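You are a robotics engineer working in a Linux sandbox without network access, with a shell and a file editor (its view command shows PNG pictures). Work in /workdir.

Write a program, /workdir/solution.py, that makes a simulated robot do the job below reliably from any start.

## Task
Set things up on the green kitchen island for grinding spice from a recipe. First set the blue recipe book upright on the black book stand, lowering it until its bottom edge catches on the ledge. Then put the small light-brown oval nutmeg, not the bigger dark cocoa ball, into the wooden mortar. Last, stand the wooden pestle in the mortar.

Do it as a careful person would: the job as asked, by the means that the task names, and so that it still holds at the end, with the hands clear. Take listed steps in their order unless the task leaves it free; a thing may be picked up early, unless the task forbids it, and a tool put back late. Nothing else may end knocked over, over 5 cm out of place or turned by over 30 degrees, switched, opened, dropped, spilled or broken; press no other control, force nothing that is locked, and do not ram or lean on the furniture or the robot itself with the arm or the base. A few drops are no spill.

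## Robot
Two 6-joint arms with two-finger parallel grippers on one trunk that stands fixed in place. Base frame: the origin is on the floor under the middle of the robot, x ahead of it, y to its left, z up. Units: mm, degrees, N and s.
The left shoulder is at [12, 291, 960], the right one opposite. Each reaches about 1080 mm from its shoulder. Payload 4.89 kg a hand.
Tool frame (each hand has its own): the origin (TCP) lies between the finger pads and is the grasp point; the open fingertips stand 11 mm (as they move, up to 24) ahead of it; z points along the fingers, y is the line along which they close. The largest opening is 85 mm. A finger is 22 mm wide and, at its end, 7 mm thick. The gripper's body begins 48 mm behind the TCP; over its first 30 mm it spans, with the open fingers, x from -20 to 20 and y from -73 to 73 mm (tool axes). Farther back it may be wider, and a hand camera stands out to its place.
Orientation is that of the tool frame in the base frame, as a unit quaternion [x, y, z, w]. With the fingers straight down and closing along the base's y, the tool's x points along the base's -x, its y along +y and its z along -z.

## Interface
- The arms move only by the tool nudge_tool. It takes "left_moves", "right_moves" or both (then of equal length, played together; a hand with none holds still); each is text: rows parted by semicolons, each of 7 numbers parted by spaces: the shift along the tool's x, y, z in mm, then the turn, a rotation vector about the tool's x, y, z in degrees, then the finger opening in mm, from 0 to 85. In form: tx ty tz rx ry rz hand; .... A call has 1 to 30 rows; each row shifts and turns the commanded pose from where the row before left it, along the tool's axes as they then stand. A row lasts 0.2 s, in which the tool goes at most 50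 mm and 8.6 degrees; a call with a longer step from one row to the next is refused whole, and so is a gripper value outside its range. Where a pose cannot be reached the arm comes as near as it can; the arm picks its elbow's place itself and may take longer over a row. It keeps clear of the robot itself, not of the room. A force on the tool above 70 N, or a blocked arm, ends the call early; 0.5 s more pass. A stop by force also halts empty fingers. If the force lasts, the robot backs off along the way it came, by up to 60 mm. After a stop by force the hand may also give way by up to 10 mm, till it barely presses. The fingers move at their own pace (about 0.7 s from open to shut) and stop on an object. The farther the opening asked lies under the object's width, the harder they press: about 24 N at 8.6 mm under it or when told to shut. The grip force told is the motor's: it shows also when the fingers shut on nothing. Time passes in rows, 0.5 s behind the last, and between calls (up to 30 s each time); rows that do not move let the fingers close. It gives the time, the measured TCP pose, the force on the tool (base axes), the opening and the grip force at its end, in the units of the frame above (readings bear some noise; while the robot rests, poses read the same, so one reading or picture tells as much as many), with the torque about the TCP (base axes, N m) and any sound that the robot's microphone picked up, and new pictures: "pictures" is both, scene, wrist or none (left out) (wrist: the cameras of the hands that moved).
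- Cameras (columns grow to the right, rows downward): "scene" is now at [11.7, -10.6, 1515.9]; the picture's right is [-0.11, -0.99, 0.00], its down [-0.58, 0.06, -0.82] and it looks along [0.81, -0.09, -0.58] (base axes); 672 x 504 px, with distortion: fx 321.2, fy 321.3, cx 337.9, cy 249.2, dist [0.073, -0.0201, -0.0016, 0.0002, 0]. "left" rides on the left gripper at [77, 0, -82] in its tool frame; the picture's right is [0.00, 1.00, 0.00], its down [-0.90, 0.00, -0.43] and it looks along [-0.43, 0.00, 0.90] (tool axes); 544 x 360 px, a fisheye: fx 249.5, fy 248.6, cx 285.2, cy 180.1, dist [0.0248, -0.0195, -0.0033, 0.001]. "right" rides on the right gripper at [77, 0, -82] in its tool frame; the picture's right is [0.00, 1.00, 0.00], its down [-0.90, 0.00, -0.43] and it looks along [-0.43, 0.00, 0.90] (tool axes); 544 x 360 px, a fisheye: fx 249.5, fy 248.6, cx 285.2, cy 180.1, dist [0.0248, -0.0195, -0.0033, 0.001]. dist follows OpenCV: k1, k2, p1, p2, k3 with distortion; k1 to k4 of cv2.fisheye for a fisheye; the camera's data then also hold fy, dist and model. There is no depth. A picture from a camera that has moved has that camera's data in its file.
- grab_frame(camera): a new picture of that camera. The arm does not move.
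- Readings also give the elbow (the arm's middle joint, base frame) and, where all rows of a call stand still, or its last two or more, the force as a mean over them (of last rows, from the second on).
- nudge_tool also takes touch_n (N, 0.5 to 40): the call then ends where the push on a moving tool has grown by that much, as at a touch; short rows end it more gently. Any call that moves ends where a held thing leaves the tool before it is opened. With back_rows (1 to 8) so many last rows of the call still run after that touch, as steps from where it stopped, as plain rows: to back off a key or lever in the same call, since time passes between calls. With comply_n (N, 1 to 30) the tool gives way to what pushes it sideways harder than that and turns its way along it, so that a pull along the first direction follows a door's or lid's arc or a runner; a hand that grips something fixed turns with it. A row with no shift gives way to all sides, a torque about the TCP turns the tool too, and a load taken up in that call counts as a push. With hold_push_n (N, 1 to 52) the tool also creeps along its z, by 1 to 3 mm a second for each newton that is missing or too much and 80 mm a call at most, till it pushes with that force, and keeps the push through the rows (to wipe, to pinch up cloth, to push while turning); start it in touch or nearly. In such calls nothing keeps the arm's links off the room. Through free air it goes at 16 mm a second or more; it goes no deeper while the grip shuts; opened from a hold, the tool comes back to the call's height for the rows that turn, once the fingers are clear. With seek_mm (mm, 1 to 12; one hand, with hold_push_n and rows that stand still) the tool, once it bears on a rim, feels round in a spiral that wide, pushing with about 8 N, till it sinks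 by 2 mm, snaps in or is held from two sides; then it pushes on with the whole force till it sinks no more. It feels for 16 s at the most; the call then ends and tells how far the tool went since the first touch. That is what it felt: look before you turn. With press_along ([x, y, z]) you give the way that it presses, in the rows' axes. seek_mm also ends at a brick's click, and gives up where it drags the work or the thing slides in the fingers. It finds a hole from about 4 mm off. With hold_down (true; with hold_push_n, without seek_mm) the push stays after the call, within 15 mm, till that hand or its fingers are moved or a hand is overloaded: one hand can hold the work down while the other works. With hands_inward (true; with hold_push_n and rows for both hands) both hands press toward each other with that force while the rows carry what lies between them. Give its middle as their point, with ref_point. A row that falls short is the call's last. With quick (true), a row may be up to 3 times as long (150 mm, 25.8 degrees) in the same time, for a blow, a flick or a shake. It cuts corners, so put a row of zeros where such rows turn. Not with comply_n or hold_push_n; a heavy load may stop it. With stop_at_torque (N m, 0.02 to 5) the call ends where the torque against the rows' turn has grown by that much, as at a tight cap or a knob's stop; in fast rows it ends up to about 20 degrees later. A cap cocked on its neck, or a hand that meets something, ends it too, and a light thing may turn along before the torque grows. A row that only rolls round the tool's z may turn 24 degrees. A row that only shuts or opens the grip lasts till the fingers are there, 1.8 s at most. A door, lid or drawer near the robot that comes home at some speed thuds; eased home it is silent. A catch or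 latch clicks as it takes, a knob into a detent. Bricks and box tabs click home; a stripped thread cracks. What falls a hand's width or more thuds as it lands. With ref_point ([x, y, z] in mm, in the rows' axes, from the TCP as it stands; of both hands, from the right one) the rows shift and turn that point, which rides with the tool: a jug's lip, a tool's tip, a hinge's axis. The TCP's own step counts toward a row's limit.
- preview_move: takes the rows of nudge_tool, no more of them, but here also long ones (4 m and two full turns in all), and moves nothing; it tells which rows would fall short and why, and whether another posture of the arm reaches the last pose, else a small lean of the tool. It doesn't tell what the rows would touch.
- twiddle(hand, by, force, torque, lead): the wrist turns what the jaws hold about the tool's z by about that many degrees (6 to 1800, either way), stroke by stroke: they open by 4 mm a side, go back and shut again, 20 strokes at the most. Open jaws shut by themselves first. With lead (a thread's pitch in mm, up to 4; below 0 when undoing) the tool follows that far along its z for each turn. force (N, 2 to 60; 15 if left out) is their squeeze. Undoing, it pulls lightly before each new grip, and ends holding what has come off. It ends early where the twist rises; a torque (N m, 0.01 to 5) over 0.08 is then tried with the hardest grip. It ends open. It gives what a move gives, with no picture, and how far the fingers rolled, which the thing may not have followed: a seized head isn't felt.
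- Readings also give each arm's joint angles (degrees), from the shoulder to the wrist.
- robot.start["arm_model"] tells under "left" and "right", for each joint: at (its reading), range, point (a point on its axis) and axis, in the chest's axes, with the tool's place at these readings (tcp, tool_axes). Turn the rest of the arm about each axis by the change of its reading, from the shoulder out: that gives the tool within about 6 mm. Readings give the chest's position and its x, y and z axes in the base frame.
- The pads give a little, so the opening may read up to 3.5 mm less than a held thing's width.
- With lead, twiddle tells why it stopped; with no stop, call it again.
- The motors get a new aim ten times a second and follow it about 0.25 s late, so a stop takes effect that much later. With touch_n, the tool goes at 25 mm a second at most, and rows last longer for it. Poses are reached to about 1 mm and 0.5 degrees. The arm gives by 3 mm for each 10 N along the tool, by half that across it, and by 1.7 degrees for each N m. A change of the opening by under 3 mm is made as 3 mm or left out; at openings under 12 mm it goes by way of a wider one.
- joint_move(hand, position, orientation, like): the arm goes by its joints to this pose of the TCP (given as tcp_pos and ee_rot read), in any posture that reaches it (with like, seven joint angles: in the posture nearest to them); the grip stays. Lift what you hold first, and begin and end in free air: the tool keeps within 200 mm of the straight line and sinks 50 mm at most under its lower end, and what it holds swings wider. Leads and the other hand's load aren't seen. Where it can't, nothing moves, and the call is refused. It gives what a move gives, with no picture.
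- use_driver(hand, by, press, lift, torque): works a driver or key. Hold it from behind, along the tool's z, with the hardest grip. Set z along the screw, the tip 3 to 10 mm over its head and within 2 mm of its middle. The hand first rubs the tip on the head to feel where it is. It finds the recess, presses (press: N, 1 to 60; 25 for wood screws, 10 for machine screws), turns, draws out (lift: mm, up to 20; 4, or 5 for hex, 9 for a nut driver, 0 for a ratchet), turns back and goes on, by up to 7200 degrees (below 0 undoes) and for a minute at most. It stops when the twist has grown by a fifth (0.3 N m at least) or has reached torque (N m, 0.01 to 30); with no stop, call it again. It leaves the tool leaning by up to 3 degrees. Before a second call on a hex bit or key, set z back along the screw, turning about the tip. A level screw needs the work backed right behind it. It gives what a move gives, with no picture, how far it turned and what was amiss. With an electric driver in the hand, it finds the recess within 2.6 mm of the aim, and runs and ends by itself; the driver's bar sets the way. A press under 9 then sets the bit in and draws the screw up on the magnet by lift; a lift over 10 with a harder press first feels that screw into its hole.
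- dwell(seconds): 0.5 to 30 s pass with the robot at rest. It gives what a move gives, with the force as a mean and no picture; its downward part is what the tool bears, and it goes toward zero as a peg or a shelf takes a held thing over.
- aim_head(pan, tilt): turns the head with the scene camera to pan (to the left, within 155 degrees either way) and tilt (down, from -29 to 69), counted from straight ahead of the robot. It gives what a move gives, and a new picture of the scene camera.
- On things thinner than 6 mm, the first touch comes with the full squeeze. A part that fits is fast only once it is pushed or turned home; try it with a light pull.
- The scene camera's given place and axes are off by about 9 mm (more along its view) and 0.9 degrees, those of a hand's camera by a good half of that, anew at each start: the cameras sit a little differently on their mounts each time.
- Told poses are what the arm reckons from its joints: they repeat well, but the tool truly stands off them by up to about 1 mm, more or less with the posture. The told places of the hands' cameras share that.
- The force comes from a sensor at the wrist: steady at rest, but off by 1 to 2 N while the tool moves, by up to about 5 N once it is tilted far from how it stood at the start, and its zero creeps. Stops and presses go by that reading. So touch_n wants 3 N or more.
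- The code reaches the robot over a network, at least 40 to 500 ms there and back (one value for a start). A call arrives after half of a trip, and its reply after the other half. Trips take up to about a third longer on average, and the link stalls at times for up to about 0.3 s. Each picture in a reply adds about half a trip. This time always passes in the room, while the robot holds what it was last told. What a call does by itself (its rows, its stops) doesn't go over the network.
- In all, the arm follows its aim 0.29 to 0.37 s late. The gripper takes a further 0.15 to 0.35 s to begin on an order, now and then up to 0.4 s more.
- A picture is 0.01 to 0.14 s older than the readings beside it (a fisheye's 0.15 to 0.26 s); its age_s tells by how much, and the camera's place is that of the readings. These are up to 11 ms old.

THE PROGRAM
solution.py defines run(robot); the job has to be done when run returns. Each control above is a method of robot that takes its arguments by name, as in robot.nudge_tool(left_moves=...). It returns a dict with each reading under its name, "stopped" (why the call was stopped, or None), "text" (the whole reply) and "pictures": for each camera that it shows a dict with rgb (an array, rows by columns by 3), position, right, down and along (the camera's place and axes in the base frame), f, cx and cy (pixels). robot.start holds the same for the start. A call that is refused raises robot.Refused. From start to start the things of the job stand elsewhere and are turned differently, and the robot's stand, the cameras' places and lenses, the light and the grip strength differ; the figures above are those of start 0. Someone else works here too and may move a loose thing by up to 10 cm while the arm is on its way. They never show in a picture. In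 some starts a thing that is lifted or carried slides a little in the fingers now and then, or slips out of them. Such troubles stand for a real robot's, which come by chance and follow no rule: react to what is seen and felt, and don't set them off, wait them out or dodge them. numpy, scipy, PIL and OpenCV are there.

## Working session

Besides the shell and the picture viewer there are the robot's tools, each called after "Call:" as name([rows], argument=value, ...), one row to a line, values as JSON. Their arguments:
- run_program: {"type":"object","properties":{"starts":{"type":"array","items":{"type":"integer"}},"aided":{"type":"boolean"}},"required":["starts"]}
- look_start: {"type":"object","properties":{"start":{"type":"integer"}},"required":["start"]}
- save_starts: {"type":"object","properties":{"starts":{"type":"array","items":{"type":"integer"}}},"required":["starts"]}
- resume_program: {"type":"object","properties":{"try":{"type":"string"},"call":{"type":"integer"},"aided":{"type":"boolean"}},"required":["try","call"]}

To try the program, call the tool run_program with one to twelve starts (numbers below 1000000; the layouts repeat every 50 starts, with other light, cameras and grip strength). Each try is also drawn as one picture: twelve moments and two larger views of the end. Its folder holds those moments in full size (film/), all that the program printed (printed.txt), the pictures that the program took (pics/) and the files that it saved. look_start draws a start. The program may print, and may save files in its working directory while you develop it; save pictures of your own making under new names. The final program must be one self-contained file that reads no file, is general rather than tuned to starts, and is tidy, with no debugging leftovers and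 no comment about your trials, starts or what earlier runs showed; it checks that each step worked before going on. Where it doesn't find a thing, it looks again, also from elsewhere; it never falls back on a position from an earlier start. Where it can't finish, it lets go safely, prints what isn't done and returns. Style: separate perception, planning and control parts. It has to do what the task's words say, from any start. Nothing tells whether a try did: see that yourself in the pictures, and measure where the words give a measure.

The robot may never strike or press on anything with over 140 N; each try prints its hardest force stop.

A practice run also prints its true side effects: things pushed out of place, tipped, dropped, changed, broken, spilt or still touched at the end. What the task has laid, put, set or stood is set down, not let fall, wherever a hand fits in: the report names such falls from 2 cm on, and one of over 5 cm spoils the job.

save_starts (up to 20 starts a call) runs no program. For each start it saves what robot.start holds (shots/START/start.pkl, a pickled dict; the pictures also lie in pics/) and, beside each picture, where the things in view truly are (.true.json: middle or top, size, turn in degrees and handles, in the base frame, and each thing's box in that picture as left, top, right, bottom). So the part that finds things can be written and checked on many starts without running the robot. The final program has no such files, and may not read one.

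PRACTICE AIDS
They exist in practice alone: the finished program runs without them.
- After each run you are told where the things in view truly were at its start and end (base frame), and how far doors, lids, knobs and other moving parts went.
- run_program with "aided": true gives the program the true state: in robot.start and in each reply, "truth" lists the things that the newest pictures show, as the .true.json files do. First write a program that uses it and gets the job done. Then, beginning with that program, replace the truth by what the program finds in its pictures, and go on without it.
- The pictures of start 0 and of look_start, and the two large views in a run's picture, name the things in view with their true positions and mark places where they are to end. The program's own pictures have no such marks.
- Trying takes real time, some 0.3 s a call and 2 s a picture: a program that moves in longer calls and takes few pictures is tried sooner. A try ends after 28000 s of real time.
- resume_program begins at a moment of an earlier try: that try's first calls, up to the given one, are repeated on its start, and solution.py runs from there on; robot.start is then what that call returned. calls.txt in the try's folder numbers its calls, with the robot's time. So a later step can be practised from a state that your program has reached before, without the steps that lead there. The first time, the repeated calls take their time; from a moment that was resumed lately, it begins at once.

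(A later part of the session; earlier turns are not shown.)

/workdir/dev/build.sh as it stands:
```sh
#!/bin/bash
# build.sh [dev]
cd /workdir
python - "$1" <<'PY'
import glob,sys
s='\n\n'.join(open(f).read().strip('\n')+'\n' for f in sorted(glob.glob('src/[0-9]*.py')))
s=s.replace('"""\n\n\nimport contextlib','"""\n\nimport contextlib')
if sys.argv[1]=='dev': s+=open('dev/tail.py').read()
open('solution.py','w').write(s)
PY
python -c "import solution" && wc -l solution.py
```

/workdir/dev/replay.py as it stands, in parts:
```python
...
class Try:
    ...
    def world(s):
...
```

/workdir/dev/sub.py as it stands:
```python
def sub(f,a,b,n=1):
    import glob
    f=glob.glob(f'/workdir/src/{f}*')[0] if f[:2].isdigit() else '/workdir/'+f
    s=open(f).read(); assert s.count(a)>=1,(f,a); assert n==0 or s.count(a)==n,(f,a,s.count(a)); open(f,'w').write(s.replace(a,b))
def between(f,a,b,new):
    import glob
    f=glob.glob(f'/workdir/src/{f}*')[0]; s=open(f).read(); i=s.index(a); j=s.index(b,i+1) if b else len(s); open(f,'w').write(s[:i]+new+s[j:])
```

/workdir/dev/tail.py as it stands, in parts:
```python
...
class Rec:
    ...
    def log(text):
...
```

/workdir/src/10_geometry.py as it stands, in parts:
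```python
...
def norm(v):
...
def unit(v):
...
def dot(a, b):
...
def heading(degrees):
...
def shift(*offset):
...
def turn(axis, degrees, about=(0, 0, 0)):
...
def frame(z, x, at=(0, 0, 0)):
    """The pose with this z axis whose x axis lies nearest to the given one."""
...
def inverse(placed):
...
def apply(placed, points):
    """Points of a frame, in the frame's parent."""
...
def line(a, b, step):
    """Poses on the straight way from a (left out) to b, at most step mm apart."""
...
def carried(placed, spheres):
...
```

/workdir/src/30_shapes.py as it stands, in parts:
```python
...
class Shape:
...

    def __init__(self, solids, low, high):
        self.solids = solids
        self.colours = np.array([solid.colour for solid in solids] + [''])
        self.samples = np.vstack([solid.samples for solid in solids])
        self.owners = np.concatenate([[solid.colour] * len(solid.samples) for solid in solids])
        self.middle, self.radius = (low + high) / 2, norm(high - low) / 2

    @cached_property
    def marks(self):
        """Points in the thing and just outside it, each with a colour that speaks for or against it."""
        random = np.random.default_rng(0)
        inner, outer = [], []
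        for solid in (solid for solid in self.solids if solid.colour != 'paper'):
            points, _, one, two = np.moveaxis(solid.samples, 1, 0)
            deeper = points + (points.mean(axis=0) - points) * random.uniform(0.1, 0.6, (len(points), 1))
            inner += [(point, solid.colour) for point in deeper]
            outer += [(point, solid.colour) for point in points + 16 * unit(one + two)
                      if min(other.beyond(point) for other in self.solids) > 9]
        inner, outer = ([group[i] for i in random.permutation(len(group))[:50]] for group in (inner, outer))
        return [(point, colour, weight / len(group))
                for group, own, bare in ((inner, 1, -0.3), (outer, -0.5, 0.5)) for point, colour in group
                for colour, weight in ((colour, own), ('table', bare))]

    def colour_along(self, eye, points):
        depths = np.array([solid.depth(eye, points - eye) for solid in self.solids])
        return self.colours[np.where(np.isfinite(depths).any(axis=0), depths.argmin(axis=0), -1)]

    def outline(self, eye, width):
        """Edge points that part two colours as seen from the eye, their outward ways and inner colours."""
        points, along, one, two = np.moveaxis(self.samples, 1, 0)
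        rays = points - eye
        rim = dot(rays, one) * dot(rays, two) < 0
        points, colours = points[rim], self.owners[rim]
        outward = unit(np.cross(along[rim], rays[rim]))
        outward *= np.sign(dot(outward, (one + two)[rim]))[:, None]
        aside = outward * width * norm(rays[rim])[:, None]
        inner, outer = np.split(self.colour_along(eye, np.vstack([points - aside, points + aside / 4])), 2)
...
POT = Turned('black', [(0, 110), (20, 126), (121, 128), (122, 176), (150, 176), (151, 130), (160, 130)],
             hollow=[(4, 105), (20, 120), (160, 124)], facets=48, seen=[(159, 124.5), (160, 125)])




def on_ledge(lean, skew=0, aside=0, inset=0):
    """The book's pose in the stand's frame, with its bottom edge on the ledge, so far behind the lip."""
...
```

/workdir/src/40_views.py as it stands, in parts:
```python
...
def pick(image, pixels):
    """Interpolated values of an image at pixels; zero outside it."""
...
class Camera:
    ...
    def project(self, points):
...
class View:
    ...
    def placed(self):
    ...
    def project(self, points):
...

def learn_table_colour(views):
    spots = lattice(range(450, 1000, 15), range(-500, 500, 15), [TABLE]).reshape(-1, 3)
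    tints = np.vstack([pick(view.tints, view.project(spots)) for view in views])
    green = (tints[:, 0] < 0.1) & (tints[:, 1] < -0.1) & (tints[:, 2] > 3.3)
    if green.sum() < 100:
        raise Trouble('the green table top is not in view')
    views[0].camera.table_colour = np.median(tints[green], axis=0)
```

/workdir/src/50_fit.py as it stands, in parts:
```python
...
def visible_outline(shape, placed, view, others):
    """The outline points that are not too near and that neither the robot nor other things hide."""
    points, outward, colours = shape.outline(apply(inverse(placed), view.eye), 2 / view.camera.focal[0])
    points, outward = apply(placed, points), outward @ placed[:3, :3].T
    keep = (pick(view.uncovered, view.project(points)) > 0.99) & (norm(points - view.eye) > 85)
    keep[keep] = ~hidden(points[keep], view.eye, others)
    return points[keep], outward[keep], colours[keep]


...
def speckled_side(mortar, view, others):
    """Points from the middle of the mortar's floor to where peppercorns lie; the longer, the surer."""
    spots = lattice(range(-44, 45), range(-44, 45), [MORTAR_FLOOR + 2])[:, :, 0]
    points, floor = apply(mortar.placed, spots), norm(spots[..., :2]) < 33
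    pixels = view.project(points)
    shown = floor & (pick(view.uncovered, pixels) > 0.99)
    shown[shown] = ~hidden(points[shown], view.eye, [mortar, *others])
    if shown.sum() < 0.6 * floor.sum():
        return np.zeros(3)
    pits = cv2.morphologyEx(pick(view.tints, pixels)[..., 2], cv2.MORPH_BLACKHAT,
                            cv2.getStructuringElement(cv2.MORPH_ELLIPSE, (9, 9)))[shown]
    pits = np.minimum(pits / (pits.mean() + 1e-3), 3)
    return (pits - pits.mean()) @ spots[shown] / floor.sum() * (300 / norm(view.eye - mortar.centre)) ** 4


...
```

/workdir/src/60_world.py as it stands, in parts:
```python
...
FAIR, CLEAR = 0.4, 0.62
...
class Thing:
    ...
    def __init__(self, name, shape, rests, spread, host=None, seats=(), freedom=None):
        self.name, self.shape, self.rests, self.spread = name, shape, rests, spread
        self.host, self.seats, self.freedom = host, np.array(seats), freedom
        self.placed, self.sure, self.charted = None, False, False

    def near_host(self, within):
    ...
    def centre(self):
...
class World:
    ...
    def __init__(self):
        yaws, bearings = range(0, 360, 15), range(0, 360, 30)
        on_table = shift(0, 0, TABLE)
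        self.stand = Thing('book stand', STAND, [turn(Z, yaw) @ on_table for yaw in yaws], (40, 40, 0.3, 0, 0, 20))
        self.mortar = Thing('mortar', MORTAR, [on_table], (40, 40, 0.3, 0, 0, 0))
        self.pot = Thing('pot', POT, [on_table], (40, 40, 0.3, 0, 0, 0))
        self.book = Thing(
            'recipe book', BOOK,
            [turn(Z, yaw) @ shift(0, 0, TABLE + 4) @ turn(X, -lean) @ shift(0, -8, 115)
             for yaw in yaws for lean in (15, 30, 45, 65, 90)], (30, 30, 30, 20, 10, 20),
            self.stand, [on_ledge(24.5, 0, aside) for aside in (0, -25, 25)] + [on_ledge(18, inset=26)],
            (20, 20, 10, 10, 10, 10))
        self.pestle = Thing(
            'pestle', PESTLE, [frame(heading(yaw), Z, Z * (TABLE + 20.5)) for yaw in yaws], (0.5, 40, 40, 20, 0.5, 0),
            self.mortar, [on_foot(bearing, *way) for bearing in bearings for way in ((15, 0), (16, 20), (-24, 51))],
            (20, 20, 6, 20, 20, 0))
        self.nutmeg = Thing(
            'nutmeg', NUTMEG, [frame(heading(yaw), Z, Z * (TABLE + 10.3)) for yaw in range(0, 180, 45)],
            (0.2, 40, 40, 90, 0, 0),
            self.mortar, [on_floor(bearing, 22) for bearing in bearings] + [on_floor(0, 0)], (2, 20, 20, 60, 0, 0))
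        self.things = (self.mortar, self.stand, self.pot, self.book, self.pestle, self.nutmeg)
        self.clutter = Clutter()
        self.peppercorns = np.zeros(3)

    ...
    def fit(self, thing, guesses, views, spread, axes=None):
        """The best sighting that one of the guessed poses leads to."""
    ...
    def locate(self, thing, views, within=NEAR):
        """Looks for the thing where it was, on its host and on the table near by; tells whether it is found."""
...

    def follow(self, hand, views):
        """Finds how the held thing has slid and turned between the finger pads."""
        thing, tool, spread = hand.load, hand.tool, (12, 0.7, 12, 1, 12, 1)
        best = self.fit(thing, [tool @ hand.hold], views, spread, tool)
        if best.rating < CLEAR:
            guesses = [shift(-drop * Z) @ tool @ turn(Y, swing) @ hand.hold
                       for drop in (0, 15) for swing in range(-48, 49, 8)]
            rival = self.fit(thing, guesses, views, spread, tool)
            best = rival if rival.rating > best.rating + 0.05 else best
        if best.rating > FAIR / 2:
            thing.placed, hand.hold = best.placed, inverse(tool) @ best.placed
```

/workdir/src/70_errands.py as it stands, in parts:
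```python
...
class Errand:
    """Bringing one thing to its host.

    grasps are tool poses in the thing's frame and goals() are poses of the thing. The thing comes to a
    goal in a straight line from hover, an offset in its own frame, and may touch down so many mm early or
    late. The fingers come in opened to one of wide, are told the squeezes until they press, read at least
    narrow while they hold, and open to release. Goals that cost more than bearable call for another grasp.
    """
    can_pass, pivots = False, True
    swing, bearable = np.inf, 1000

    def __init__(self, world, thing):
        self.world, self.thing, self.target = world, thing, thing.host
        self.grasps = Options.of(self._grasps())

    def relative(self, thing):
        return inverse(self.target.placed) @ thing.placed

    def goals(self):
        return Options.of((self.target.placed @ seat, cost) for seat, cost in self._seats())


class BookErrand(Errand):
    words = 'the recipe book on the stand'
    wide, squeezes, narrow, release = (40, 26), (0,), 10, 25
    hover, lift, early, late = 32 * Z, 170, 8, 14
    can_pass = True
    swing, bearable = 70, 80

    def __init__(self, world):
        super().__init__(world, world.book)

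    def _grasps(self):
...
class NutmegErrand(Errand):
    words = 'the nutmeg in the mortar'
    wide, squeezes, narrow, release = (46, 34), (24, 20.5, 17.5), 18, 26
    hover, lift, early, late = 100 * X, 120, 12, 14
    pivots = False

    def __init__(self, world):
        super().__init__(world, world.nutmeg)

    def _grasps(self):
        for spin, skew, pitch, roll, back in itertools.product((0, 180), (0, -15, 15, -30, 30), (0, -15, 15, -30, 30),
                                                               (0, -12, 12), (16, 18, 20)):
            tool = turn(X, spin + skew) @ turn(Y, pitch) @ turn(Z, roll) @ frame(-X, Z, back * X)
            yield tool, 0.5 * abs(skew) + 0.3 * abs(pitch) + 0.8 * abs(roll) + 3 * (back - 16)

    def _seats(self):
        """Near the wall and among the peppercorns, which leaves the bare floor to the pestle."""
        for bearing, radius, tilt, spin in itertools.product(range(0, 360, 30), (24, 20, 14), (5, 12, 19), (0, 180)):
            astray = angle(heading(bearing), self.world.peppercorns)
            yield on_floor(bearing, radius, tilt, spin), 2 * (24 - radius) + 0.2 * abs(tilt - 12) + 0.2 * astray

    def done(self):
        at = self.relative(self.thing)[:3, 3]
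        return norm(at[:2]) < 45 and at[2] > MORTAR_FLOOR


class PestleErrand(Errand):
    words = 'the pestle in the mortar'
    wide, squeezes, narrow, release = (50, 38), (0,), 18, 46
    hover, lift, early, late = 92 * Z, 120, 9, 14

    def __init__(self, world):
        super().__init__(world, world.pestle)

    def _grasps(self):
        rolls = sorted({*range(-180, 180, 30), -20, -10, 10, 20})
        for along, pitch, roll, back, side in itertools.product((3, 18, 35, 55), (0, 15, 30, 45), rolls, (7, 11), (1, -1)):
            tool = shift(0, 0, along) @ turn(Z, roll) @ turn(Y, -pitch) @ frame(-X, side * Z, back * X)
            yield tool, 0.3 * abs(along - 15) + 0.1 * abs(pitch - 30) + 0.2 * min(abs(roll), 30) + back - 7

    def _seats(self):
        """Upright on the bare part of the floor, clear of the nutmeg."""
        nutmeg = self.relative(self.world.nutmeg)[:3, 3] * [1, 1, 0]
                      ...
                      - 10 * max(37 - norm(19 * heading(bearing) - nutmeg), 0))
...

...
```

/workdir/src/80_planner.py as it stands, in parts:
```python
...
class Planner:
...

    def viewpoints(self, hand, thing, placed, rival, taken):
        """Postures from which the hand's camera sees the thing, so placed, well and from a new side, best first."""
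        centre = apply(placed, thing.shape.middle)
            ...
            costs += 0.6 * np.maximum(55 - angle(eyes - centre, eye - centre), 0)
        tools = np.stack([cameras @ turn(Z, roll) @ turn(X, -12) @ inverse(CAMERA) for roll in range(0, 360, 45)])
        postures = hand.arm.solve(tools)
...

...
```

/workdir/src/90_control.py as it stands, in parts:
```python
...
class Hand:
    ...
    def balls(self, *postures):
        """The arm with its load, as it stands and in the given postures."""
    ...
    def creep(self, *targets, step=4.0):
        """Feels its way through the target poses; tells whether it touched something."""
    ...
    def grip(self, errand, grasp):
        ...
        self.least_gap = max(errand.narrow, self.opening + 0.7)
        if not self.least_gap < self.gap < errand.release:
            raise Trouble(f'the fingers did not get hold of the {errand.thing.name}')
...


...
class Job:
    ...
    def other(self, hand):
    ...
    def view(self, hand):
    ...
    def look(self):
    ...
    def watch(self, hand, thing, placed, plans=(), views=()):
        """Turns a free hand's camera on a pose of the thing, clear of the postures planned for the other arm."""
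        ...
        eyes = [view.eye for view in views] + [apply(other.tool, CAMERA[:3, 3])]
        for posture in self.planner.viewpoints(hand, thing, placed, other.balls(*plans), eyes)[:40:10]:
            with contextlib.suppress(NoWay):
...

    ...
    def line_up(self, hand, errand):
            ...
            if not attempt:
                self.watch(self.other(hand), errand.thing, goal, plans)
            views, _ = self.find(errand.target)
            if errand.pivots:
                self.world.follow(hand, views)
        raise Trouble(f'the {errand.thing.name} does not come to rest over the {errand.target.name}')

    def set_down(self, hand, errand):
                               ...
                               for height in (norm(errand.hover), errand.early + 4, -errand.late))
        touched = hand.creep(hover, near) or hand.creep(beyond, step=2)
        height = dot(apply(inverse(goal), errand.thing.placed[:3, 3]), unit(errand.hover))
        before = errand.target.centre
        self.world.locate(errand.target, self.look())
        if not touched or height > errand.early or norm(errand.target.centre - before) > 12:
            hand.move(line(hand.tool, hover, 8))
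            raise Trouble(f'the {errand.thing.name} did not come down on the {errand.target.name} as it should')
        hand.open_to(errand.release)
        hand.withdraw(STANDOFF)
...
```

View /workdir/runs/014_start0/film.png

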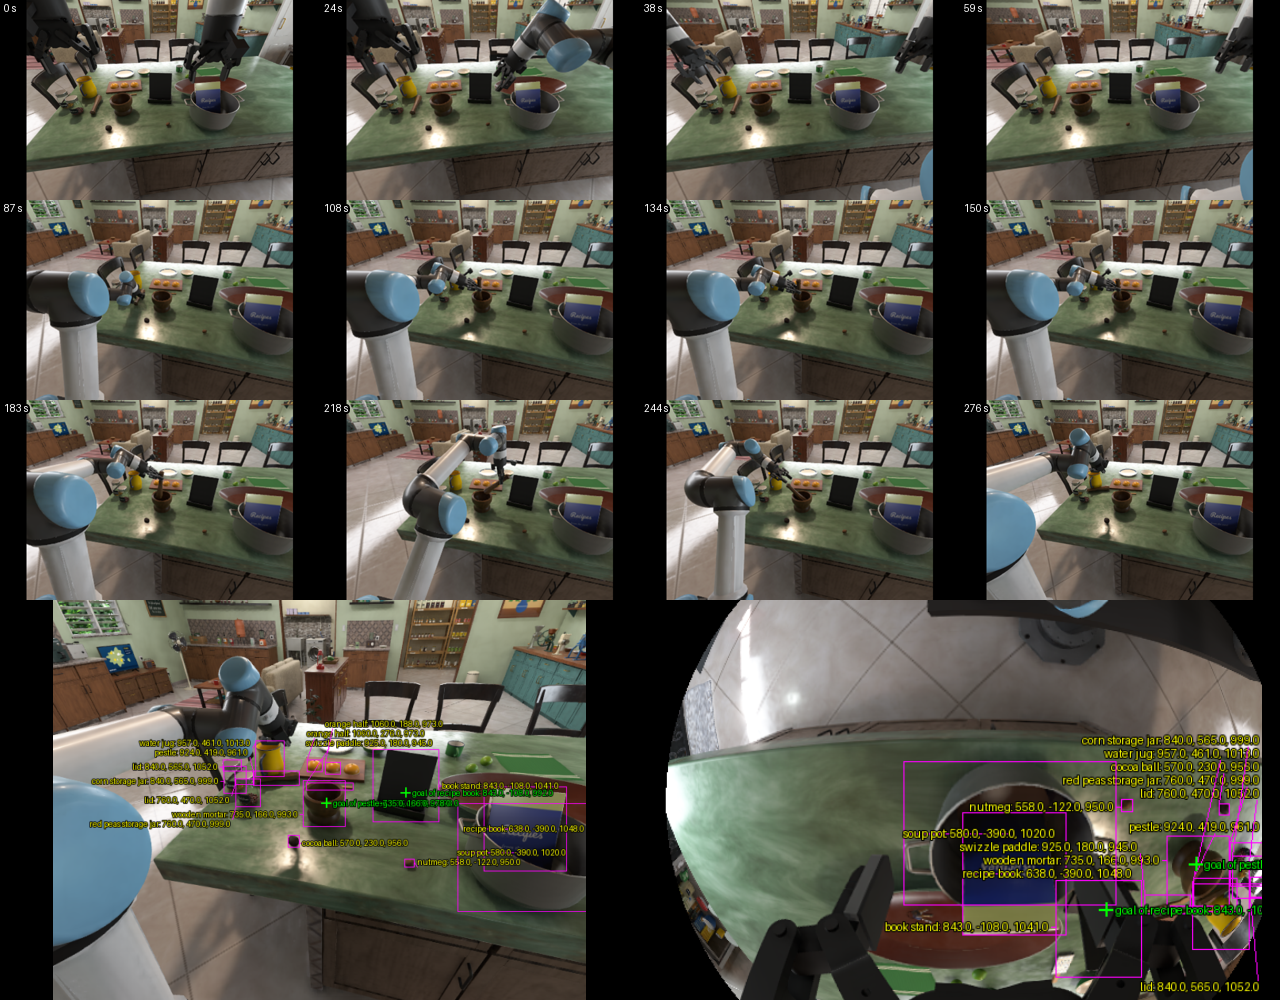

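```bash
cd /workdir
cd dev; python - <<'EOF'
from sub import *
between('40','    @cached_property\n    def uncovered','def learn_table_colour','''    @cached_property
    def nearness(self):
        """For each pixel, one over the distance to the robot's own body; zero where that is not in view."""
        near = np.zeros_like(self.inside)
        circle = np.array([heading(a) for a in range(0, 360, 45)])
        for *centre, radius in sorted(carried(inverse(self.placed), self.body), key=lambda ball: ball[3] - norm(ball[:3])):
            if centre[2] > radius:
                ring = apply(frame(centre, X + Y, centre), circle * (radius + 2))
                cv2.fillConvexPoly(near, self.camera.project(ring).round().astype(np.int32), 1 / (norm(centre) - radius))
        return near

    @cached_property
    def uncovered(self):
        return self.inside * (self.nearness == 0)

    def shows(self, points):
        """Which of the points lie in the picture and are not behind the robot's body."""
        pixels = self.project(points)
        return (pick(self.inside, pixels) > 0.99) & (pick(self.nearness, pixels) * (norm(points - self.eye) + 10) < 1)


''')
sub('50',"keep = (pick(view.uncovered, view.project(points)) > 0.99) & (norm(points - view.eye) > 85)","keep = view.shows(points) & (norm(points - view.eye) > 85)")
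sub('50',"""    pixels = view.project(points)
    shown = floor & (pick(view.uncovered, pixels) > 0.99)""","    shown = floor & view.shows(points)")
sub('50',"pick(view.tints, pixels)[..., 2], cv2.MORPH_BLACKHAT","pick(view.tints, view.project(points))[..., 2], cv2.MORPH_BLACKHAT")
sub('30',"seen=[(159, 124.5), (160, 125)])\n\n\n\n\n","seen=[(159, 124.5), (160, 125)])\n\n\n")

# viewpoint facing
sub('80','''    def viewpoints(self, hand, thing, placed, rival, taken):
        """Postures from which the hand's camera sees the thing, so placed, well and from a new side, best first."""''',
'''    def viewpoints(self, hand, thing, placed, rival, taken, along=None):
        """Postures from which the hand's camera sees the thing, so placed, well, best first.

        The camera is to look from elsewhere than the eyes already taken and, if one is given, along a line.
        """''')
sub('80','''        tools = np.stack([cameras @ turn(Z, roll)''','''        if along is not None:
            costs += 60 * (1 - abs(dot(unit(eyes - centre), along)))
        tools = np.stack([cameras @ turn(Z, roll)''')
sub('90','''        for posture in self.planner.viewpoints(hand, thing, placed, other.balls(*plans), eyes)[:40:10]:''',
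'''        pivot = (placed @ inverse(other.hold))[:3, 1] if other.load is thing and thing.pivots else None
        for posture in self.planner.viewpoints(hand, thing, placed, other.balls(*plans), eyes, pivot)[:40:10]:''')
sub('90',"self.watch(self.other(hand), errand.thing, goal, plans)","self.watch(self.other(hand), errand.thing, goal @ shift(errand.hover * errand.thing.pivots), plans)")
sub('90',"            if errand.pivots:\n","            if errand.thing.pivots:\n")
sub('70',"    can_pass, pivots = False, True\n","    can_pass = False\n")
sub('70',"    pivots = False\n","")
sub('60',"        self.placed, self.sure, self.charted = None, False, False\n","        self.pivots = shape.radius > 50\n        self.placed, self.sure, self.charted = None, False, False\n")
# gaps
sub('70',"""are told the squeezes until they press, read at least
    narrow while they hold, and open to release.""","""are told the squeezes until they press, read between
    narrow and broad while they hold, and open to release.""")
sub('70',"wide, squeezes, narrow, release = (40, 26), (0,), 10, 25","wide, squeezes, narrow, broad, release = (40, 26), (0,), 10, 21, 25")
sub('70',"wide, squeezes, narrow, release = (46, 34), (24, 20.5, 17.5), 18, 26","wide, squeezes, narrow, broad, release = (46, 34), (24, 20.5, 17.5), 18, 26, 26")
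sub('70',"wide, squeezes, narrow, release = (50, 38), (0,), 18, 46","wide, squeezes, narrow, broad, release = (50, 38), (0,), 22, 32, 62")
sub('90',"self.least_gap < self.gap < errand.release","self.least_gap < self.gap < errand.broad")
sub('60',"((15, 0), (16, 20), (-24, 51))","((19, 0), (15, 22), (-38, 52))")
between('60','    def follow(self, hand, views):',None,'''    def follow(self, hand, views):
        """Finds how the held thing has slid and turned between the finger pads, if it has."""
        thing, tool = hand.load, hand.tool
        firm, loose = (1.5, 0.7, 1.5, 0.7, 0.7, 0.7), (12, 0.7, 12, 0.7, 12, 0.7)
        sightings = [self.fit(thing, [tool @ hand.hold], views, spread, tool) for spread in (firm, loose)]
        if max(sighting.rating for sighting in sightings) < CLEAR:
            guesses = [shift(-drop * Z) @ tool @ turn(Y, swing) @ hand.hold
                       for drop in (0, 20, 40) for swing in range(-56, 57, 8)]
            sightings.append(self.fit(thing, guesses, views, loose, tool))
        best = sightings[np.argmax([sighting.rating - 0.04 * i for i, sighting in enumerate(sightings)])]
        if best.rating > FAIR / 2:
            thing.placed, hand.hold = best.placed, inverse(tool) @ best.placed
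''')
sub('90','''        touched = hand.creep(hover, near) or hand.creep(beyond, step=2)
        height = dot(apply(inverse(goal), errand.thing.placed[:3, 3]), unit(errand.hover))
        before = errand.target.centre
        self.world.locate(errand.target, self.look())
        if not touched or height > errand.early or norm(errand.target.centre - before) > 12:
''','''        touched = hand.creep(hover, near) or hand.creep(beyond, step=2)
        before, views = errand.target.centre, self.look()
        self.world.locate(errand.target, views)
        if errand.thing.pivots:
            self.world.follow(hand, views)
        height = dot(apply(inverse(goal), errand.thing.placed[:3, 3]), unit(errand.hover))
        if not touched or height > errand.early or norm(errand.target.centre - before) > 12:
''')
EOF
cd ..; dev/build.sh dev
```

```text
1703 solution.py
```

Call:
run_program(starts=[1,3,4,6,7,15], aided=true)

```text
start 1: the program ran to its end; ended at 247 s after 102 calls; force stops 0; side effects: none; picture: runs/015_start1/film.png
truly, at the start (base frame, mm): recipe book middle [638.0, -340.0, 1048.0], turned -90.0 degrees; book stand middle [848.0, 0.0, 1041.0], turned -155.0 degrees; nutmeg middle [613.0, -27.0, 950.0], turned -88.0 degrees; wooden mortar middle [742.0, 206.0, 993.0], turned 90.0 degrees; pestle middle [809.0, 413.0, 961.0], turned -180.0 degrees
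truly, at the end (base frame, mm): recipe book middle [848.0, -2.0, 1059.0], turned -155.0 degrees; book stand middle [848.0, 0.0, 1041.0], turned -155.0 degrees; nutmeg middle [737.0, 183.0, 990.0], turned -91.0 degrees; wooden mortar middle [742.0, 206.0, 993.0], turned 90.0 degrees; pestle middle [741.0, 226.0, 1075.0], turned 40.0 degrees; soup pot middle [580.0, -340.0, 1020.0], turned 90.0 degrees
truly, parts that move: left island drawer slides from 0 (shut) to 343 (open) mm: 0 at the start, 0 to 0 on the way, 0 at the end
100 Trying again: no hand can take the pestle where it lies.
100 Trying again: no hand can take the pestle where it lies.
100 Trying again: no hand can take the pestle where it lies.
100 Trying again: no hand can take the pestle where it lies.
100 Trying again: no hand can take the pestle where it lies.
100 Trying again: no hand can take the pestle where it lies.
100 Trying again: no hand can take the pestle where it lies.
100 Trying again: no hand can take the pestle where it lies.
100 Trying again: no hand can take the pestle where it lies.
100 Trying again: no hand can take the pestle where it lies.
100 Trying again: no hand can take the pestle where it lies.
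100 Giving up: too many attempts failed. Not done: the pestle in the mortar.
t247 calls103 real567 cpu36

start 3: the program ran to its end; ended at 325 s after 125 calls; force stops 0; side effects: none; picture: runs/015_start3/film.png
truly, at the start (base frame, mm): recipe book middle [638.0, -340.0, 1048.0], turned -90.0 degrees; book stand middle [725.0, -18.0, 1041.0], turned -100.0 degrees; nutmeg middle [494.0, 337.0, 950.0], turned 81.0 degrees; wooden mortar middle [701.0, 231.0, 993.0], turned -143.0 degrees; pestle middle [809.0, 414.0, 961.0], turned -180.0 degrees
truly, at the end (base frame, mm): recipe book middle [728.0, -24.0, 1060.0], turned -101.0 degrees; book stand middle [725.0, -17.0, 1041.0], turned -101.0 degrees; wooden mortar middle [701.0, 232.0, 993.0], turned -143.0 degrees; pestle middle [691.0, 220.0, 1075.0], turned 165.0 degrees; soup pot middle [580.0, -340.0, 1020.0], turned 90.0 degrees
48 Trying again: the recipe book did not come down on the book stand as it should.
t324 calls126 real751 cpu45

start 4: the program ran to its end; ended at 409 s after 141 calls; force stops 0; side effects: none; picture: runs/015_start4/film.png
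truly, at the start (base frame, mm): recipe book middle [688.0, -340.0, 1048.0], turned -90.0 degrees; book stand middle [879.0, -11.0, 1041.0], turned 32.0 degrees; nutmeg middle [705.0, 169.0, 950.0], turned -143.0 degrees; wooden mortar middle [839.0, 262.0, 993.0], turned 66.0 degrees; pestle middle [859.0, 413.0, 961.0], turned -180.0 degrees
truly, at the end (base frame, mm): recipe book middle [875.0, -8.0, 1060.0], turned 32.0 degrees; book stand middle [879.0, -10.0, 1041.0], turned 32.0 degrees; nutmeg middle [839.0, 231.0, 989.0], turned -72.0 degrees; wooden mortar middle [839.0, 262.0, 993.0], turned 66.0 degrees; pestle middle [859.0, 413.0, 961.0], turned -180.0 degrees; soup pot middle [630.0, -340.0, 1020.0], turned 90.0 degrees
truly, parts that move: left island drawer slides from 0 (shut) to 343 (open) mm: 0 at the start, 0 to 0 on the way, 0 at the end
46 Trying again: the right arm did not get there: it fell short.
138 Trying again: no hand can take the nutmeg where it lies.
138 Trying again: no hand can take the nutmeg where it lies.
138 Trying again: no hand can take the nutmeg where it lies.
138 Trying again: no hand can take the nutmeg where it lies.
138 Trying again: no hand can take the nutmeg where it lies.
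138 Trying again: no hand can take the nutmeg where it lies.
138 Trying again: no hand can take the nutmeg where it lies.
138 Trying again: no hand can take the nutmeg where it lies.
138 Trying again: no hand can take the nutmeg where it lies.
138 Trying again: no hand can take the nutmeg where it lies.
138 Trying again: no hand can take the nutmeg where it lies.
138 Giving up: too many attempts failed. Not done: the nutmeg in the mortar, the pestle in the mortar.
t409 calls142 real920 cpu56

start 6: the program ran to its end; ended at 288 s after 113 calls; force stops 0; side effects: none; picture: runs/015_start6/film.png
truly, at the start (base frame, mm): recipe book middle [638.0, -340.0, 1048.0], turned -90.0 degrees; book stand middle [762.0, -51.0, 1041.0], turned -30.0 degrees; nutmeg middle [444.0, 134.0, 950.0], turned -101.0 degrees; wooden mortar middle [702.0, 277.0, 993.0], turned 98.0 degrees; pestle middle [809.0, 413.0, 961.0], turned -180.0 degrees
truly, at the end (base frame, mm): recipe book middle [759.0, -47.0, 1059.0], turned -30.0 degrees; book stand middle [762.0, -51.0, 1041.0], turned -30.0 degrees; nutmeg middle [692.0, 251.0, 989.0], turned -92.0 degrees; wooden mortar middle [702.0, 276.0, 993.0], turned 98.0 degrees; pestle middle [693.0, 294.0, 1075.0], turned 51.0 degrees; soup pot middle [580.0, -340.0, 1020.0], turned 90.0 degrees
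truly, parts that move: left island drawer slides from 0 (shut) to 343 (open) mm: 0 at the start, 0 to 0 on the way, 0 at the end
t288 calls114 real684 cpu45

start 7: the program ran to its end; ended at 694 s after 258 calls; force stops 0; side effects: none; picture: runs/015_start7/film.png
truly, at the start (base frame, mm): recipe book middle [688.0, -290.0, 1048.0], turned -90.0 degrees; book stand middle [853.0, 61.0, 1041.0], turned -37.0 degrees; nutmeg middle [689.0, 247.0, 950.0], turned 44.0 degrees; wooden mortar middle [848.0, 285.0, 993.0], turned -73.0 degrees; pestle middle [859.0, 463.0, 961.0], turned -180.0 degrees
truly, at the end (base frame, mm): recipe book middle [853.0, 65.0, 1059.0], turned -37.0 degrees; book stand middle [854.0, 62.0, 1041.0], turned -37.0 degrees; nutmeg middle [878.0, 284.0, 986.0], turned -141.0 degrees; wooden mortar middle [848.0, 285.0, 993.0], turned -74.0 degrees; pestle middle [843.0, 267.0, 1075.0], turned -130.0 degrees; soup pot middle [630.0, -289.0, 1020.0], turned 90.0 degrees
truly, parts that move: left island drawer slides from 0 (shut) to 343 (open) mm: 0 at the start, 0 to 0 on the way, 0 at the end
33 Trying again: the fingers met something on their way to the recipe book.
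t694 calls259 real1488 cpu85

start 15: the program ran to its end; ended at 268 s after 105 calls; force stops 0; side effects: none; picture: runs/015_start15/film.png
truly, at the start (base frame, mm): recipe book middle [588.0, -290.0, 1048.0], turned -90.0 degrees; book stand middle [828.0, 40.0, 1041.0], turned 172.0 degrees; nutmeg middle [579.0, 99.0, 950.0], turned -131.0 degrees; wooden mortar middle [669.0, 324.0, 993.0], turned -3.0 degrees; pestle middle [759.0, 464.0, 961.0], turned -180.0 degrees; soup pot middle [530.0, -290.0, 1020.0], turned 90.0 degrees
truly, at the end (base frame, mm): recipe book middle [826.0, 38.0, 1059.0], turned 171.0 degrees; book stand middle [828.0, 40.0, 1041.0], turned 171.0 degrees; nutmeg middle [655.0, 327.0, 990.0], turned 79.0 degrees; wooden mortar middle [669.0, 324.0, 993.0], turned -3.0 degrees; pestle middle [686.0, 328.0, 1075.0], turned -35.0 degrees; soup pot middle [530.0, -290.0, 1020.0], turned 90.0 degrees; cocoa ball middle [520.0, 330.0, 956.0], turned 90.0 degrees; lid middle [710.0, 570.0, 1052.0], turned -100.0 degrees
truly, parts that move: left island drawer slides from 0 (shut) to 343 (open) mm: 0 at the start, 0 to 0 on the way, 0 at the end
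t268 calls106 real646 cpu40
```

```bash
cd /workdir; cat > dev/lg.sh <<'EOF'
#!/bin/bash
# lg.sh RUN [from] [to]: log without the move lines
awk -v a=${2:-0} -v b=${3:-9999} '($1+0>=a && $1+0<=b) || /^      /' /workdir/runs/$1/log.txt | grep -v "^ *[0-9]* *[0-9]*     [lr] [0-9T]* \[" | { [ ${2:-0} -gt 0 ] && grep -v "^      " || cat; } | sed 's/ true\[[^]]*\]//; s/  */ /g; s/recipe //; s/book stand/stand/' | uniq | cut -c1-150
EOF
chmod +x dev/lg.sh; dev/lg.sh 015_start1; dev/lg.sh 015_start4 30 138; dev/lg.sh 015_start3 36 60
```

```text
 0 0 SURVEY 
 26 52 chart 0.80/500 0.73/792 0.78/350 0.68/839 0.89/356 0.82/273
 mortar err[1 1 0] yaw90.0 tilt0
 stand err[ 1 -1 0] yaw-155.0 tilt0
 pot 
 book err[ 0 -2 0] yaw-90.0 tilt12
 pestle err[1 2 0] yaw-180.0 tilt9
 nutmeg err[0 0 0] yaw-88.0 tilt0
 26 52 PICK_UP book
 26 52 grasp right cost38 gap40 at[ 0 0 94] z[-0.71 0. -0.71] phi-45 s-1
 31 77 locate book v2 True [0.75/203] err[3 1 1] yaw-90.0 tilt12 up29
 34 87 SET_DOWN book
 34 87 goal cost8 at[ 0 -16 121] up15
 40 107 locate stand v2 True [0.68/127] err[ 3 -2 0] yaw-155.0 tilt0 up0
 40 107 follow [0.69/134 0.80/134] [ 2.4 -0.2 2.5 0.2 -3.3 -0.3] err[1 1 3] yaw-153.0 tilt8
 40 107 goal cost3 at[ 0 -10 120] up18
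 43 110 locate stand v2 True [0.55/91 0.38/86] err[ 3 -5 0] yaw-155.0 tilt0 up0
 43 110 follow [0.82/158 0.82/158] [ 0.4 -0.1 -0.2 0.2 0.3 -0. ] err[ 0 -1 2] yaw-157.0 tilt1
 43 110 goal cost2 at[ 0 -10 120] up18
 47 116 locate stand v2 True [0.51/94 0.52/95] err[ 3 -5 0] yaw-155.0 tilt0 up0
 47 116 follow [0.79/118 0.79/120] [-0.1 -0.1 0.1 0.2 0.2 -0.1] err[ 0 -2 2] yaw-156.0 tilt0
 51 122 locate book v2 True [0.55/219 0.68/287 0.68/286] err[ 0 -1 3] yaw-155.0 tilt7 up25
 51 122 PICK_UP nutmeg
 51 122 grasp left cost11 gap46 at[16 0 0] z[-1. 0. 0.] phi-90 s1
 56 134 locate nutmeg v2 True [0.75/87] err[ 2 -2 0] yaw-88.0 tilt0 up90 pep37/4.4
 61 147 SET_DOWN nutmeg
 61 147 goal cost9 at[ 12 -21 49] up102
 65 158 locate mortar v2 True [0.64/165] err[ 0 -2 0] yaw90.0 tilt0 up0 pep13/21.7
 65 158 goal cost10 at[ 0 -24 49] up102
 68 162 locate mortar v2 True [0.68/145] err[ 0 -2 0] yaw90.0 tilt0 up0 pep14/58.7
 68 162 goal cost9 at[ 0 -24 49] up102
 72 170 locate mortar v2 True [0.70/82] err[-1 -2 0] yaw90.0 tilt0 up0 pep14/47.0
 76 176 locate nutmeg v2 True [0.45/60 0.00/0 0.41/67] err[ 1 -3 -1] yaw-91.0 tilt2 up102 pep15/65.8
 76 176 PICK_UP pestle
 76 176 grasp left cost12 gap50 at[ 9 -2 24] z[-0.85 0.15 -0.5 ] phi-60 s1
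 81 186 locate pestle v2 True [0.62/142] err[2 1 0] yaw-180.0 tilt9 up91 pep15/52.7
 84 195 SET_DOWN pestle
 84 195 goal cost3 at[ -6 18 135] up0
 89 209 locate mortar v2 True [0.79/153] err[2 1 0] yaw90.0 tilt0 up0 pep15/41.9
 89 209 follow [0.54/81 0.59/89 0.59/87] [-4.3 0.1 2.3 -0. -1.3 -0. ] err[5 4 0] yaw-150.0 tilt49
 89 209 goal cost2 at[ -3 19 135] up0
 92 216 locate mortar v2 True [0.73/108] err[3 0 0] yaw90.0 tilt0 up0 pep15/33.5
 92 216 follow [0.46/91 0.45/93 0.46/92] [ 0.8 -0.2 0.5 0.1 0.3 0.1] err[ 1 0 -5] yaw-161.0 tilt90
 92 216 goal cost0 at[ -3 19 135] up0
 96 226 locate mortar v2 True [0.74/119] err[ 1 -1 0] yaw90.0 tilt0 up0 pep15/26.8
 96 226 follow [0.46/87 0.46/84 0.47/87] [-0.5 0. -0.2 0. -0.1 0.1] err[ 1 1 -5] yaw-140.0 tilt90
100 232 locate pestle v2 True [0.33/118 0.41/153 0.33/112] err[ 246 -27 -114] yaw40.0 tilt90 up90 pep-3/18.3
100 232 PICK_UP pestle
100 232 PRINT Trying again: no hand can take the pestle where it lies.
100 232 PICK_UP pestle
100 232 PRINT Trying again: no hand can take the pestle where it lies.
100 232 PICK_UP pestle
100 232 PRINT Trying again: no hand can take the pestle where it lies.
100 232 PICK_UP pestle
100 232 PRINT Trying again: no hand can take the pestle where it lies.
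100 232 PICK_UP pestle
100 232 PRINT Trying again: no hand can take the pestle where it lies.
100 232 PICK_UP pestle
100 232 PRINT Trying again: no hand can take the pestle where it lies.
100 232 PICK_UP pestle
100 232 PRINT Trying again: no hand can take the pestle where it lies.
100 232 PICK_UP pestle
100 232 PRINT Trying again: no hand can take the pestle where it lies.
100 232 PICK_UP pestle
100 232 PRINT Trying again: no hand can take the pestle where it lies.
100 232 PICK_UP pestle
100 232 PRINT Trying again: no hand can take the pestle where it lies.
100 232 PICK_UP pestle
100 232 PRINT Trying again: no hand can take the pestle where it lies.
100 232 PRINT Giving up: too many attempts failed. Not done: the pestle in the mortar.
 31 82 locate book v2 True [0.78/207] err[ 3 -1 0] yaw-90.0 tilt12 up28
 34 92 SET_DOWN book
 34 92 goal costinf at[ 0 -5 118] up21
 34 92 PASS_OVER book
 34 92 pass left cost19 gap40 at[-62 0 73] z[ 0.71 0. -0.71] phi45 s1
 40 118 follow [0.35/166 0.35/161 0.35/163] [-1.8 0.1 0.6 -0. -0. 0.1] err[-1 1 1] yaw-61.0 tilt18
 40 118 pass left cost17 gap40 at[-62 0 73] z[ 0.71 0. -0.71] phi45 s-1
 42 124 follow [0.54/258 0.54/255 0.53/255] [-0.5 -0.1 0.4 -0.2 0.2 -0.2] err[-1 1 0] yaw-61.0 tilt18
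 46 137 PRINT Trying again: the right arm did not get there: it fell short.
 46 137 SET_DOWN book
 46 137 goal cost95 at[ 0 -22 122] up12
 46 137 PASS_OVER book
 46 137 pass right cost142 gap40 at[46 0 73] z[-0.97 0. -0.26] phi-75 s1
 51 151 follow [0.80/143 0.82/143] [ 0.9 -0.3 0.9 0.5 0.5 0.4] err[1 0 0] yaw-61.0 tilt18
 51 151 pass right cost146 gap40 at[44 0 5] z[-0.97 0. -0.26] phi-75 s1
 53 158 follow [0.77/250 0.77/251] [ 0. -0.3 0. -0.6 0.1 -0. ] err[ 1 -1 1] yaw-61.0 tilt18
 58 177 SET_DOWN book
 58 177 goal costinf at[ 0 -5 118] up21
 58 177 PASS_OVER book
 58 177 pass left cost17 gap40 at[-62 0 73] z[ 0.71 0. -0.71] phi45 s1
 62 189 follow [0.67/133 0.70/132] [ 1.9 0.6 0.6 -0.6 0.2 -0.5] err[1 1 1] yaw-60.0 tilt2
 62 189 pass left cost19 gap40 at[-62 0 73] z[ 0.71 0. -0.71] phi45 s-1
 64 196 follow [0.70/244 0.70/245] [ 0.2 0.4 -0.2 0.5 -0.1 0. ] err[1 1 2] yaw-60.0 tilt2
 69 214 SET_DOWN book
 69 214 goal cost99 at[ 0 -22 122] up12
 69 214 PASS_OVER book
 69 214 pass right cost144 gap40 at[46 0 73] z[-0.87 0. -0.5 ] phi-60 s-1
 73 224 follow [0.72/175 0.71/175] [-1.6 -0.7 -0.1 1.1 -0.6 0.6] err[2 1 0] yaw-89.0 tilt18
 73 224 pass right cost145 gap40 at[46 0 73] z[-0.87 0. -0.5 ] phi-60 s1
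 75 231 follow [0.72/284 0.72/283] [ 0.1 -0.3 0. -0.4 -0. -0.1] err[1 1 0] yaw-89.0 tilt18
 80 249 SET_DOWN book
 80 249 goal costinf at[ 0 -5 118] up21
 80 249 PASS_OVER book
 80 249 pass left cost16 gap40 at[-62 0 73] z[ 0.71 0. -0.71] phi45 s1
 84 259 follow [0.69/170 0.69/171] [-0.2 0.6 -2.3 -0.6 -0.8 -0.5] err[ 2 -2 1] yaw-90.0 tilt18
 84 259 pass left cost17 gap40 at[-62 0 73] z[ 0.71 0. -0.71] phi45 s-1
 86 265 follow [0.74/271 0.74/271] [-0.1 0.2 -0.1 0.7 -0.1 0.1] err[ 2 -2 1] yaw-90.0 tilt18
 91 283 SET_DOWN book
 91 283 goal cost65 at[ 0 -22 122] up12
 98 310 locate stand v2 True [0.65/201] err[-2 0 0] yaw32.0 tilt0 up0
 98 310 follow [0.70/185 0.70/185] [-2.5 0.1 0.2 0.6 -0.2 0.3] err[-1 -1 -1] yaw49.0 tilt25
 98 310 goal cost11 at[ 0 -22 122] up12
101 314 locate stand v2 True [0.69/129] err[-2 0 0] yaw32.0 tilt0 up0
101 314 follow [0.84/175 0.84/174] [-1. 0.1 -2.2 0.1 -0.3 -0.1] err[-4 -1 0] yaw33.0 tilt6
101 314 goal cost13 at[ 0 -22 122] up12
105 320 locate stand v2 True [0.66/127] err[-1 0 0] yaw32.0 tilt0 up0
105 320 follow [0.80/151 0.80/151] [-0.2 0. -0.6 0.2 -0.1 0.2] err[-4 -2 0] yaw32.0 tilt6
109 326 locate book v2 True [0.49/311 0.84/330 0.84/330] err[-3 -2 1] yaw32.0 tilt6 up24
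109 326 PICK_UP nutmeg
109 326 grasp left cost14 gap46 at[16 0 0] z[-1. 0. 0.] phi-90 s-1
116 351 locate nutmeg v2 True [0.72/85] err[1 0 0] yaw-143.0 tilt0 up90 pep33/2.1
121 364 SET_DOWN nutmeg
121 364 goal cost10 at[ 0 -24 49] up102
125 371 locate mortar v2 False [0.21/65 0.12/19] err[0 1 0] yaw66.0 tilt0 up0 pep33/2.1
127 375 locate mortar v3 True [0.52/153 0.52/153] err[-2 0 0] yaw66.0 tilt0 up0 pep33/1.6
127 375 goal cost9 at[ 0 -24 49] up102
130 380 locate mortar v2 True [0.64/117] err[-2 0 0] yaw66.0 tilt0 up0 pep16/17.7
130 380 goal cost7 at[ 0 -24 49] up102
134 389 locate mortar v2 True [0.69/84] err[-2 0 0] yaw66.0 tilt0 up0 pep16/14.2
138 394 locate nutmeg v2 True [0.37/36 0.46/85 0.40/30] err[141 -84 -39] yaw-73.0 tilt17 up90 pep4/20.7
138 394 PICK_UP nutmeg
138 394 PRINT Trying again: no hand can take the nutmeg where it lies.
138 394 PICK_UP nutmeg
138 394 PRINT Trying again: no hand can take the nutmeg where it lies.
138 394 PICK_UP nutmeg
138 394 PRINT Trying again: no hand can take the nutmeg where it lies.
138 394 PICK_UP nutmeg
138 394 PRINT Trying again: no hand can take the nutmeg where it lies.
138 394 PICK_UP nutmeg
138 394 PRINT Trying again: no hand can take the nutmeg where it lies.
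138 394 PICK_UP nutmeg
138 394 PRINT Trying again: no hand can take the nutmeg where it lies.
138 394 PICK_UP nutmeg
138 394 PRINT Trying again: no hand can take the nutmeg where it lies.
138 394 PICK_UP nutmeg
138 394 PRINT Trying again: no hand can take the nutmeg where it lies.
138 394 PICK_UP nutmeg
138 394 PRINT Trying again: no hand can take the nutmeg where it lies.
138 394 PICK_UP nutmeg
138 394 PRINT Trying again: no hand can take the nutmeg where it lies.
138 394 PICK_UP nutmeg
138 394 PRINT Trying again: no hand can take the nutmeg where it lies.
138 394 PRINT Giving up: too many attempts failed. Not done: the nutmeg in the mortar, the pestle in the mortar.
 40 112 locate stand v2 True [0.53/181 0.53/180] err[-2 0 0] yaw-100.0 tilt0 up0
 40 112 follow [0.70/155 0.70/155] [-0.5 -0.3 -0.7 0.1 0.1 -0.7] err[ 0 -3 0] yaw-103.0 tilt3
 40 112 goal cost5 at[ 0 -16 121] up15
 43 117 locate stand v2 True [0.41/86 0.42/87] err[-1 -1 0] yaw-100.0 tilt0 up0
 43 117 follow [0.78/133 0.80/133] [ 0. -0.1 1. -0.3 -0.3 -0. ] err[ 1 -1 -1] yaw-102.0 tilt2
 43 117 goal cost5 at[ 0 -16 121] up15
 47 123 locate stand v2 True [0.28/95 0.40/118] err[78 17 0] yaw-100.0 tilt0 up0
 47 123 follow [0.58/140 0.62/133] [-1.1 -0.2 1.1 0.1 0. -0.3] err[ 2 0 -1] yaw-100.0 tilt3
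 48 127 PRINT Trying again: the book did not come down on the stand as it should.
 48 127 SET_DOWN book
 48 127 goal cost8 at[ 0 -16 121] up15
 52 136 locate stand v2 True [0.16/161 0.47/127] err[-4 -1 0] yaw-101.0 tilt0 up0
 52 136 follow [0.37/124 0.38/121 0.40/122] [-0.4 0.3 -0.1 -0.7 -0.1 0.7] err[ 0 1 -1] yaw-101.0 tilt2
 52 136 goal cost5 at[ 0 -16 121] up15
 56 144 locate stand v2 True [0.40/129 0.40/129] err[-3 -1 0] yaw-101.0 tilt0 up0
 56 144 follow [0.40/118 0.41/118 0.41/118] [-0.4 0.2 -0.4 -0. -0.1 0.2] err[0 1 1] yaw-101.0 tilt4
 60 152 locate book v2 True [0.18/189 0.09/248 0.57/291] err[ 0 -2 2] yaw-101.0 tilt6 up24
 60 152 PICK_UP nutmeg
 60 152 grasp left cost12 gap46 at[16 0 0] z[-1. 0. 0.] phi-90 s-1
```

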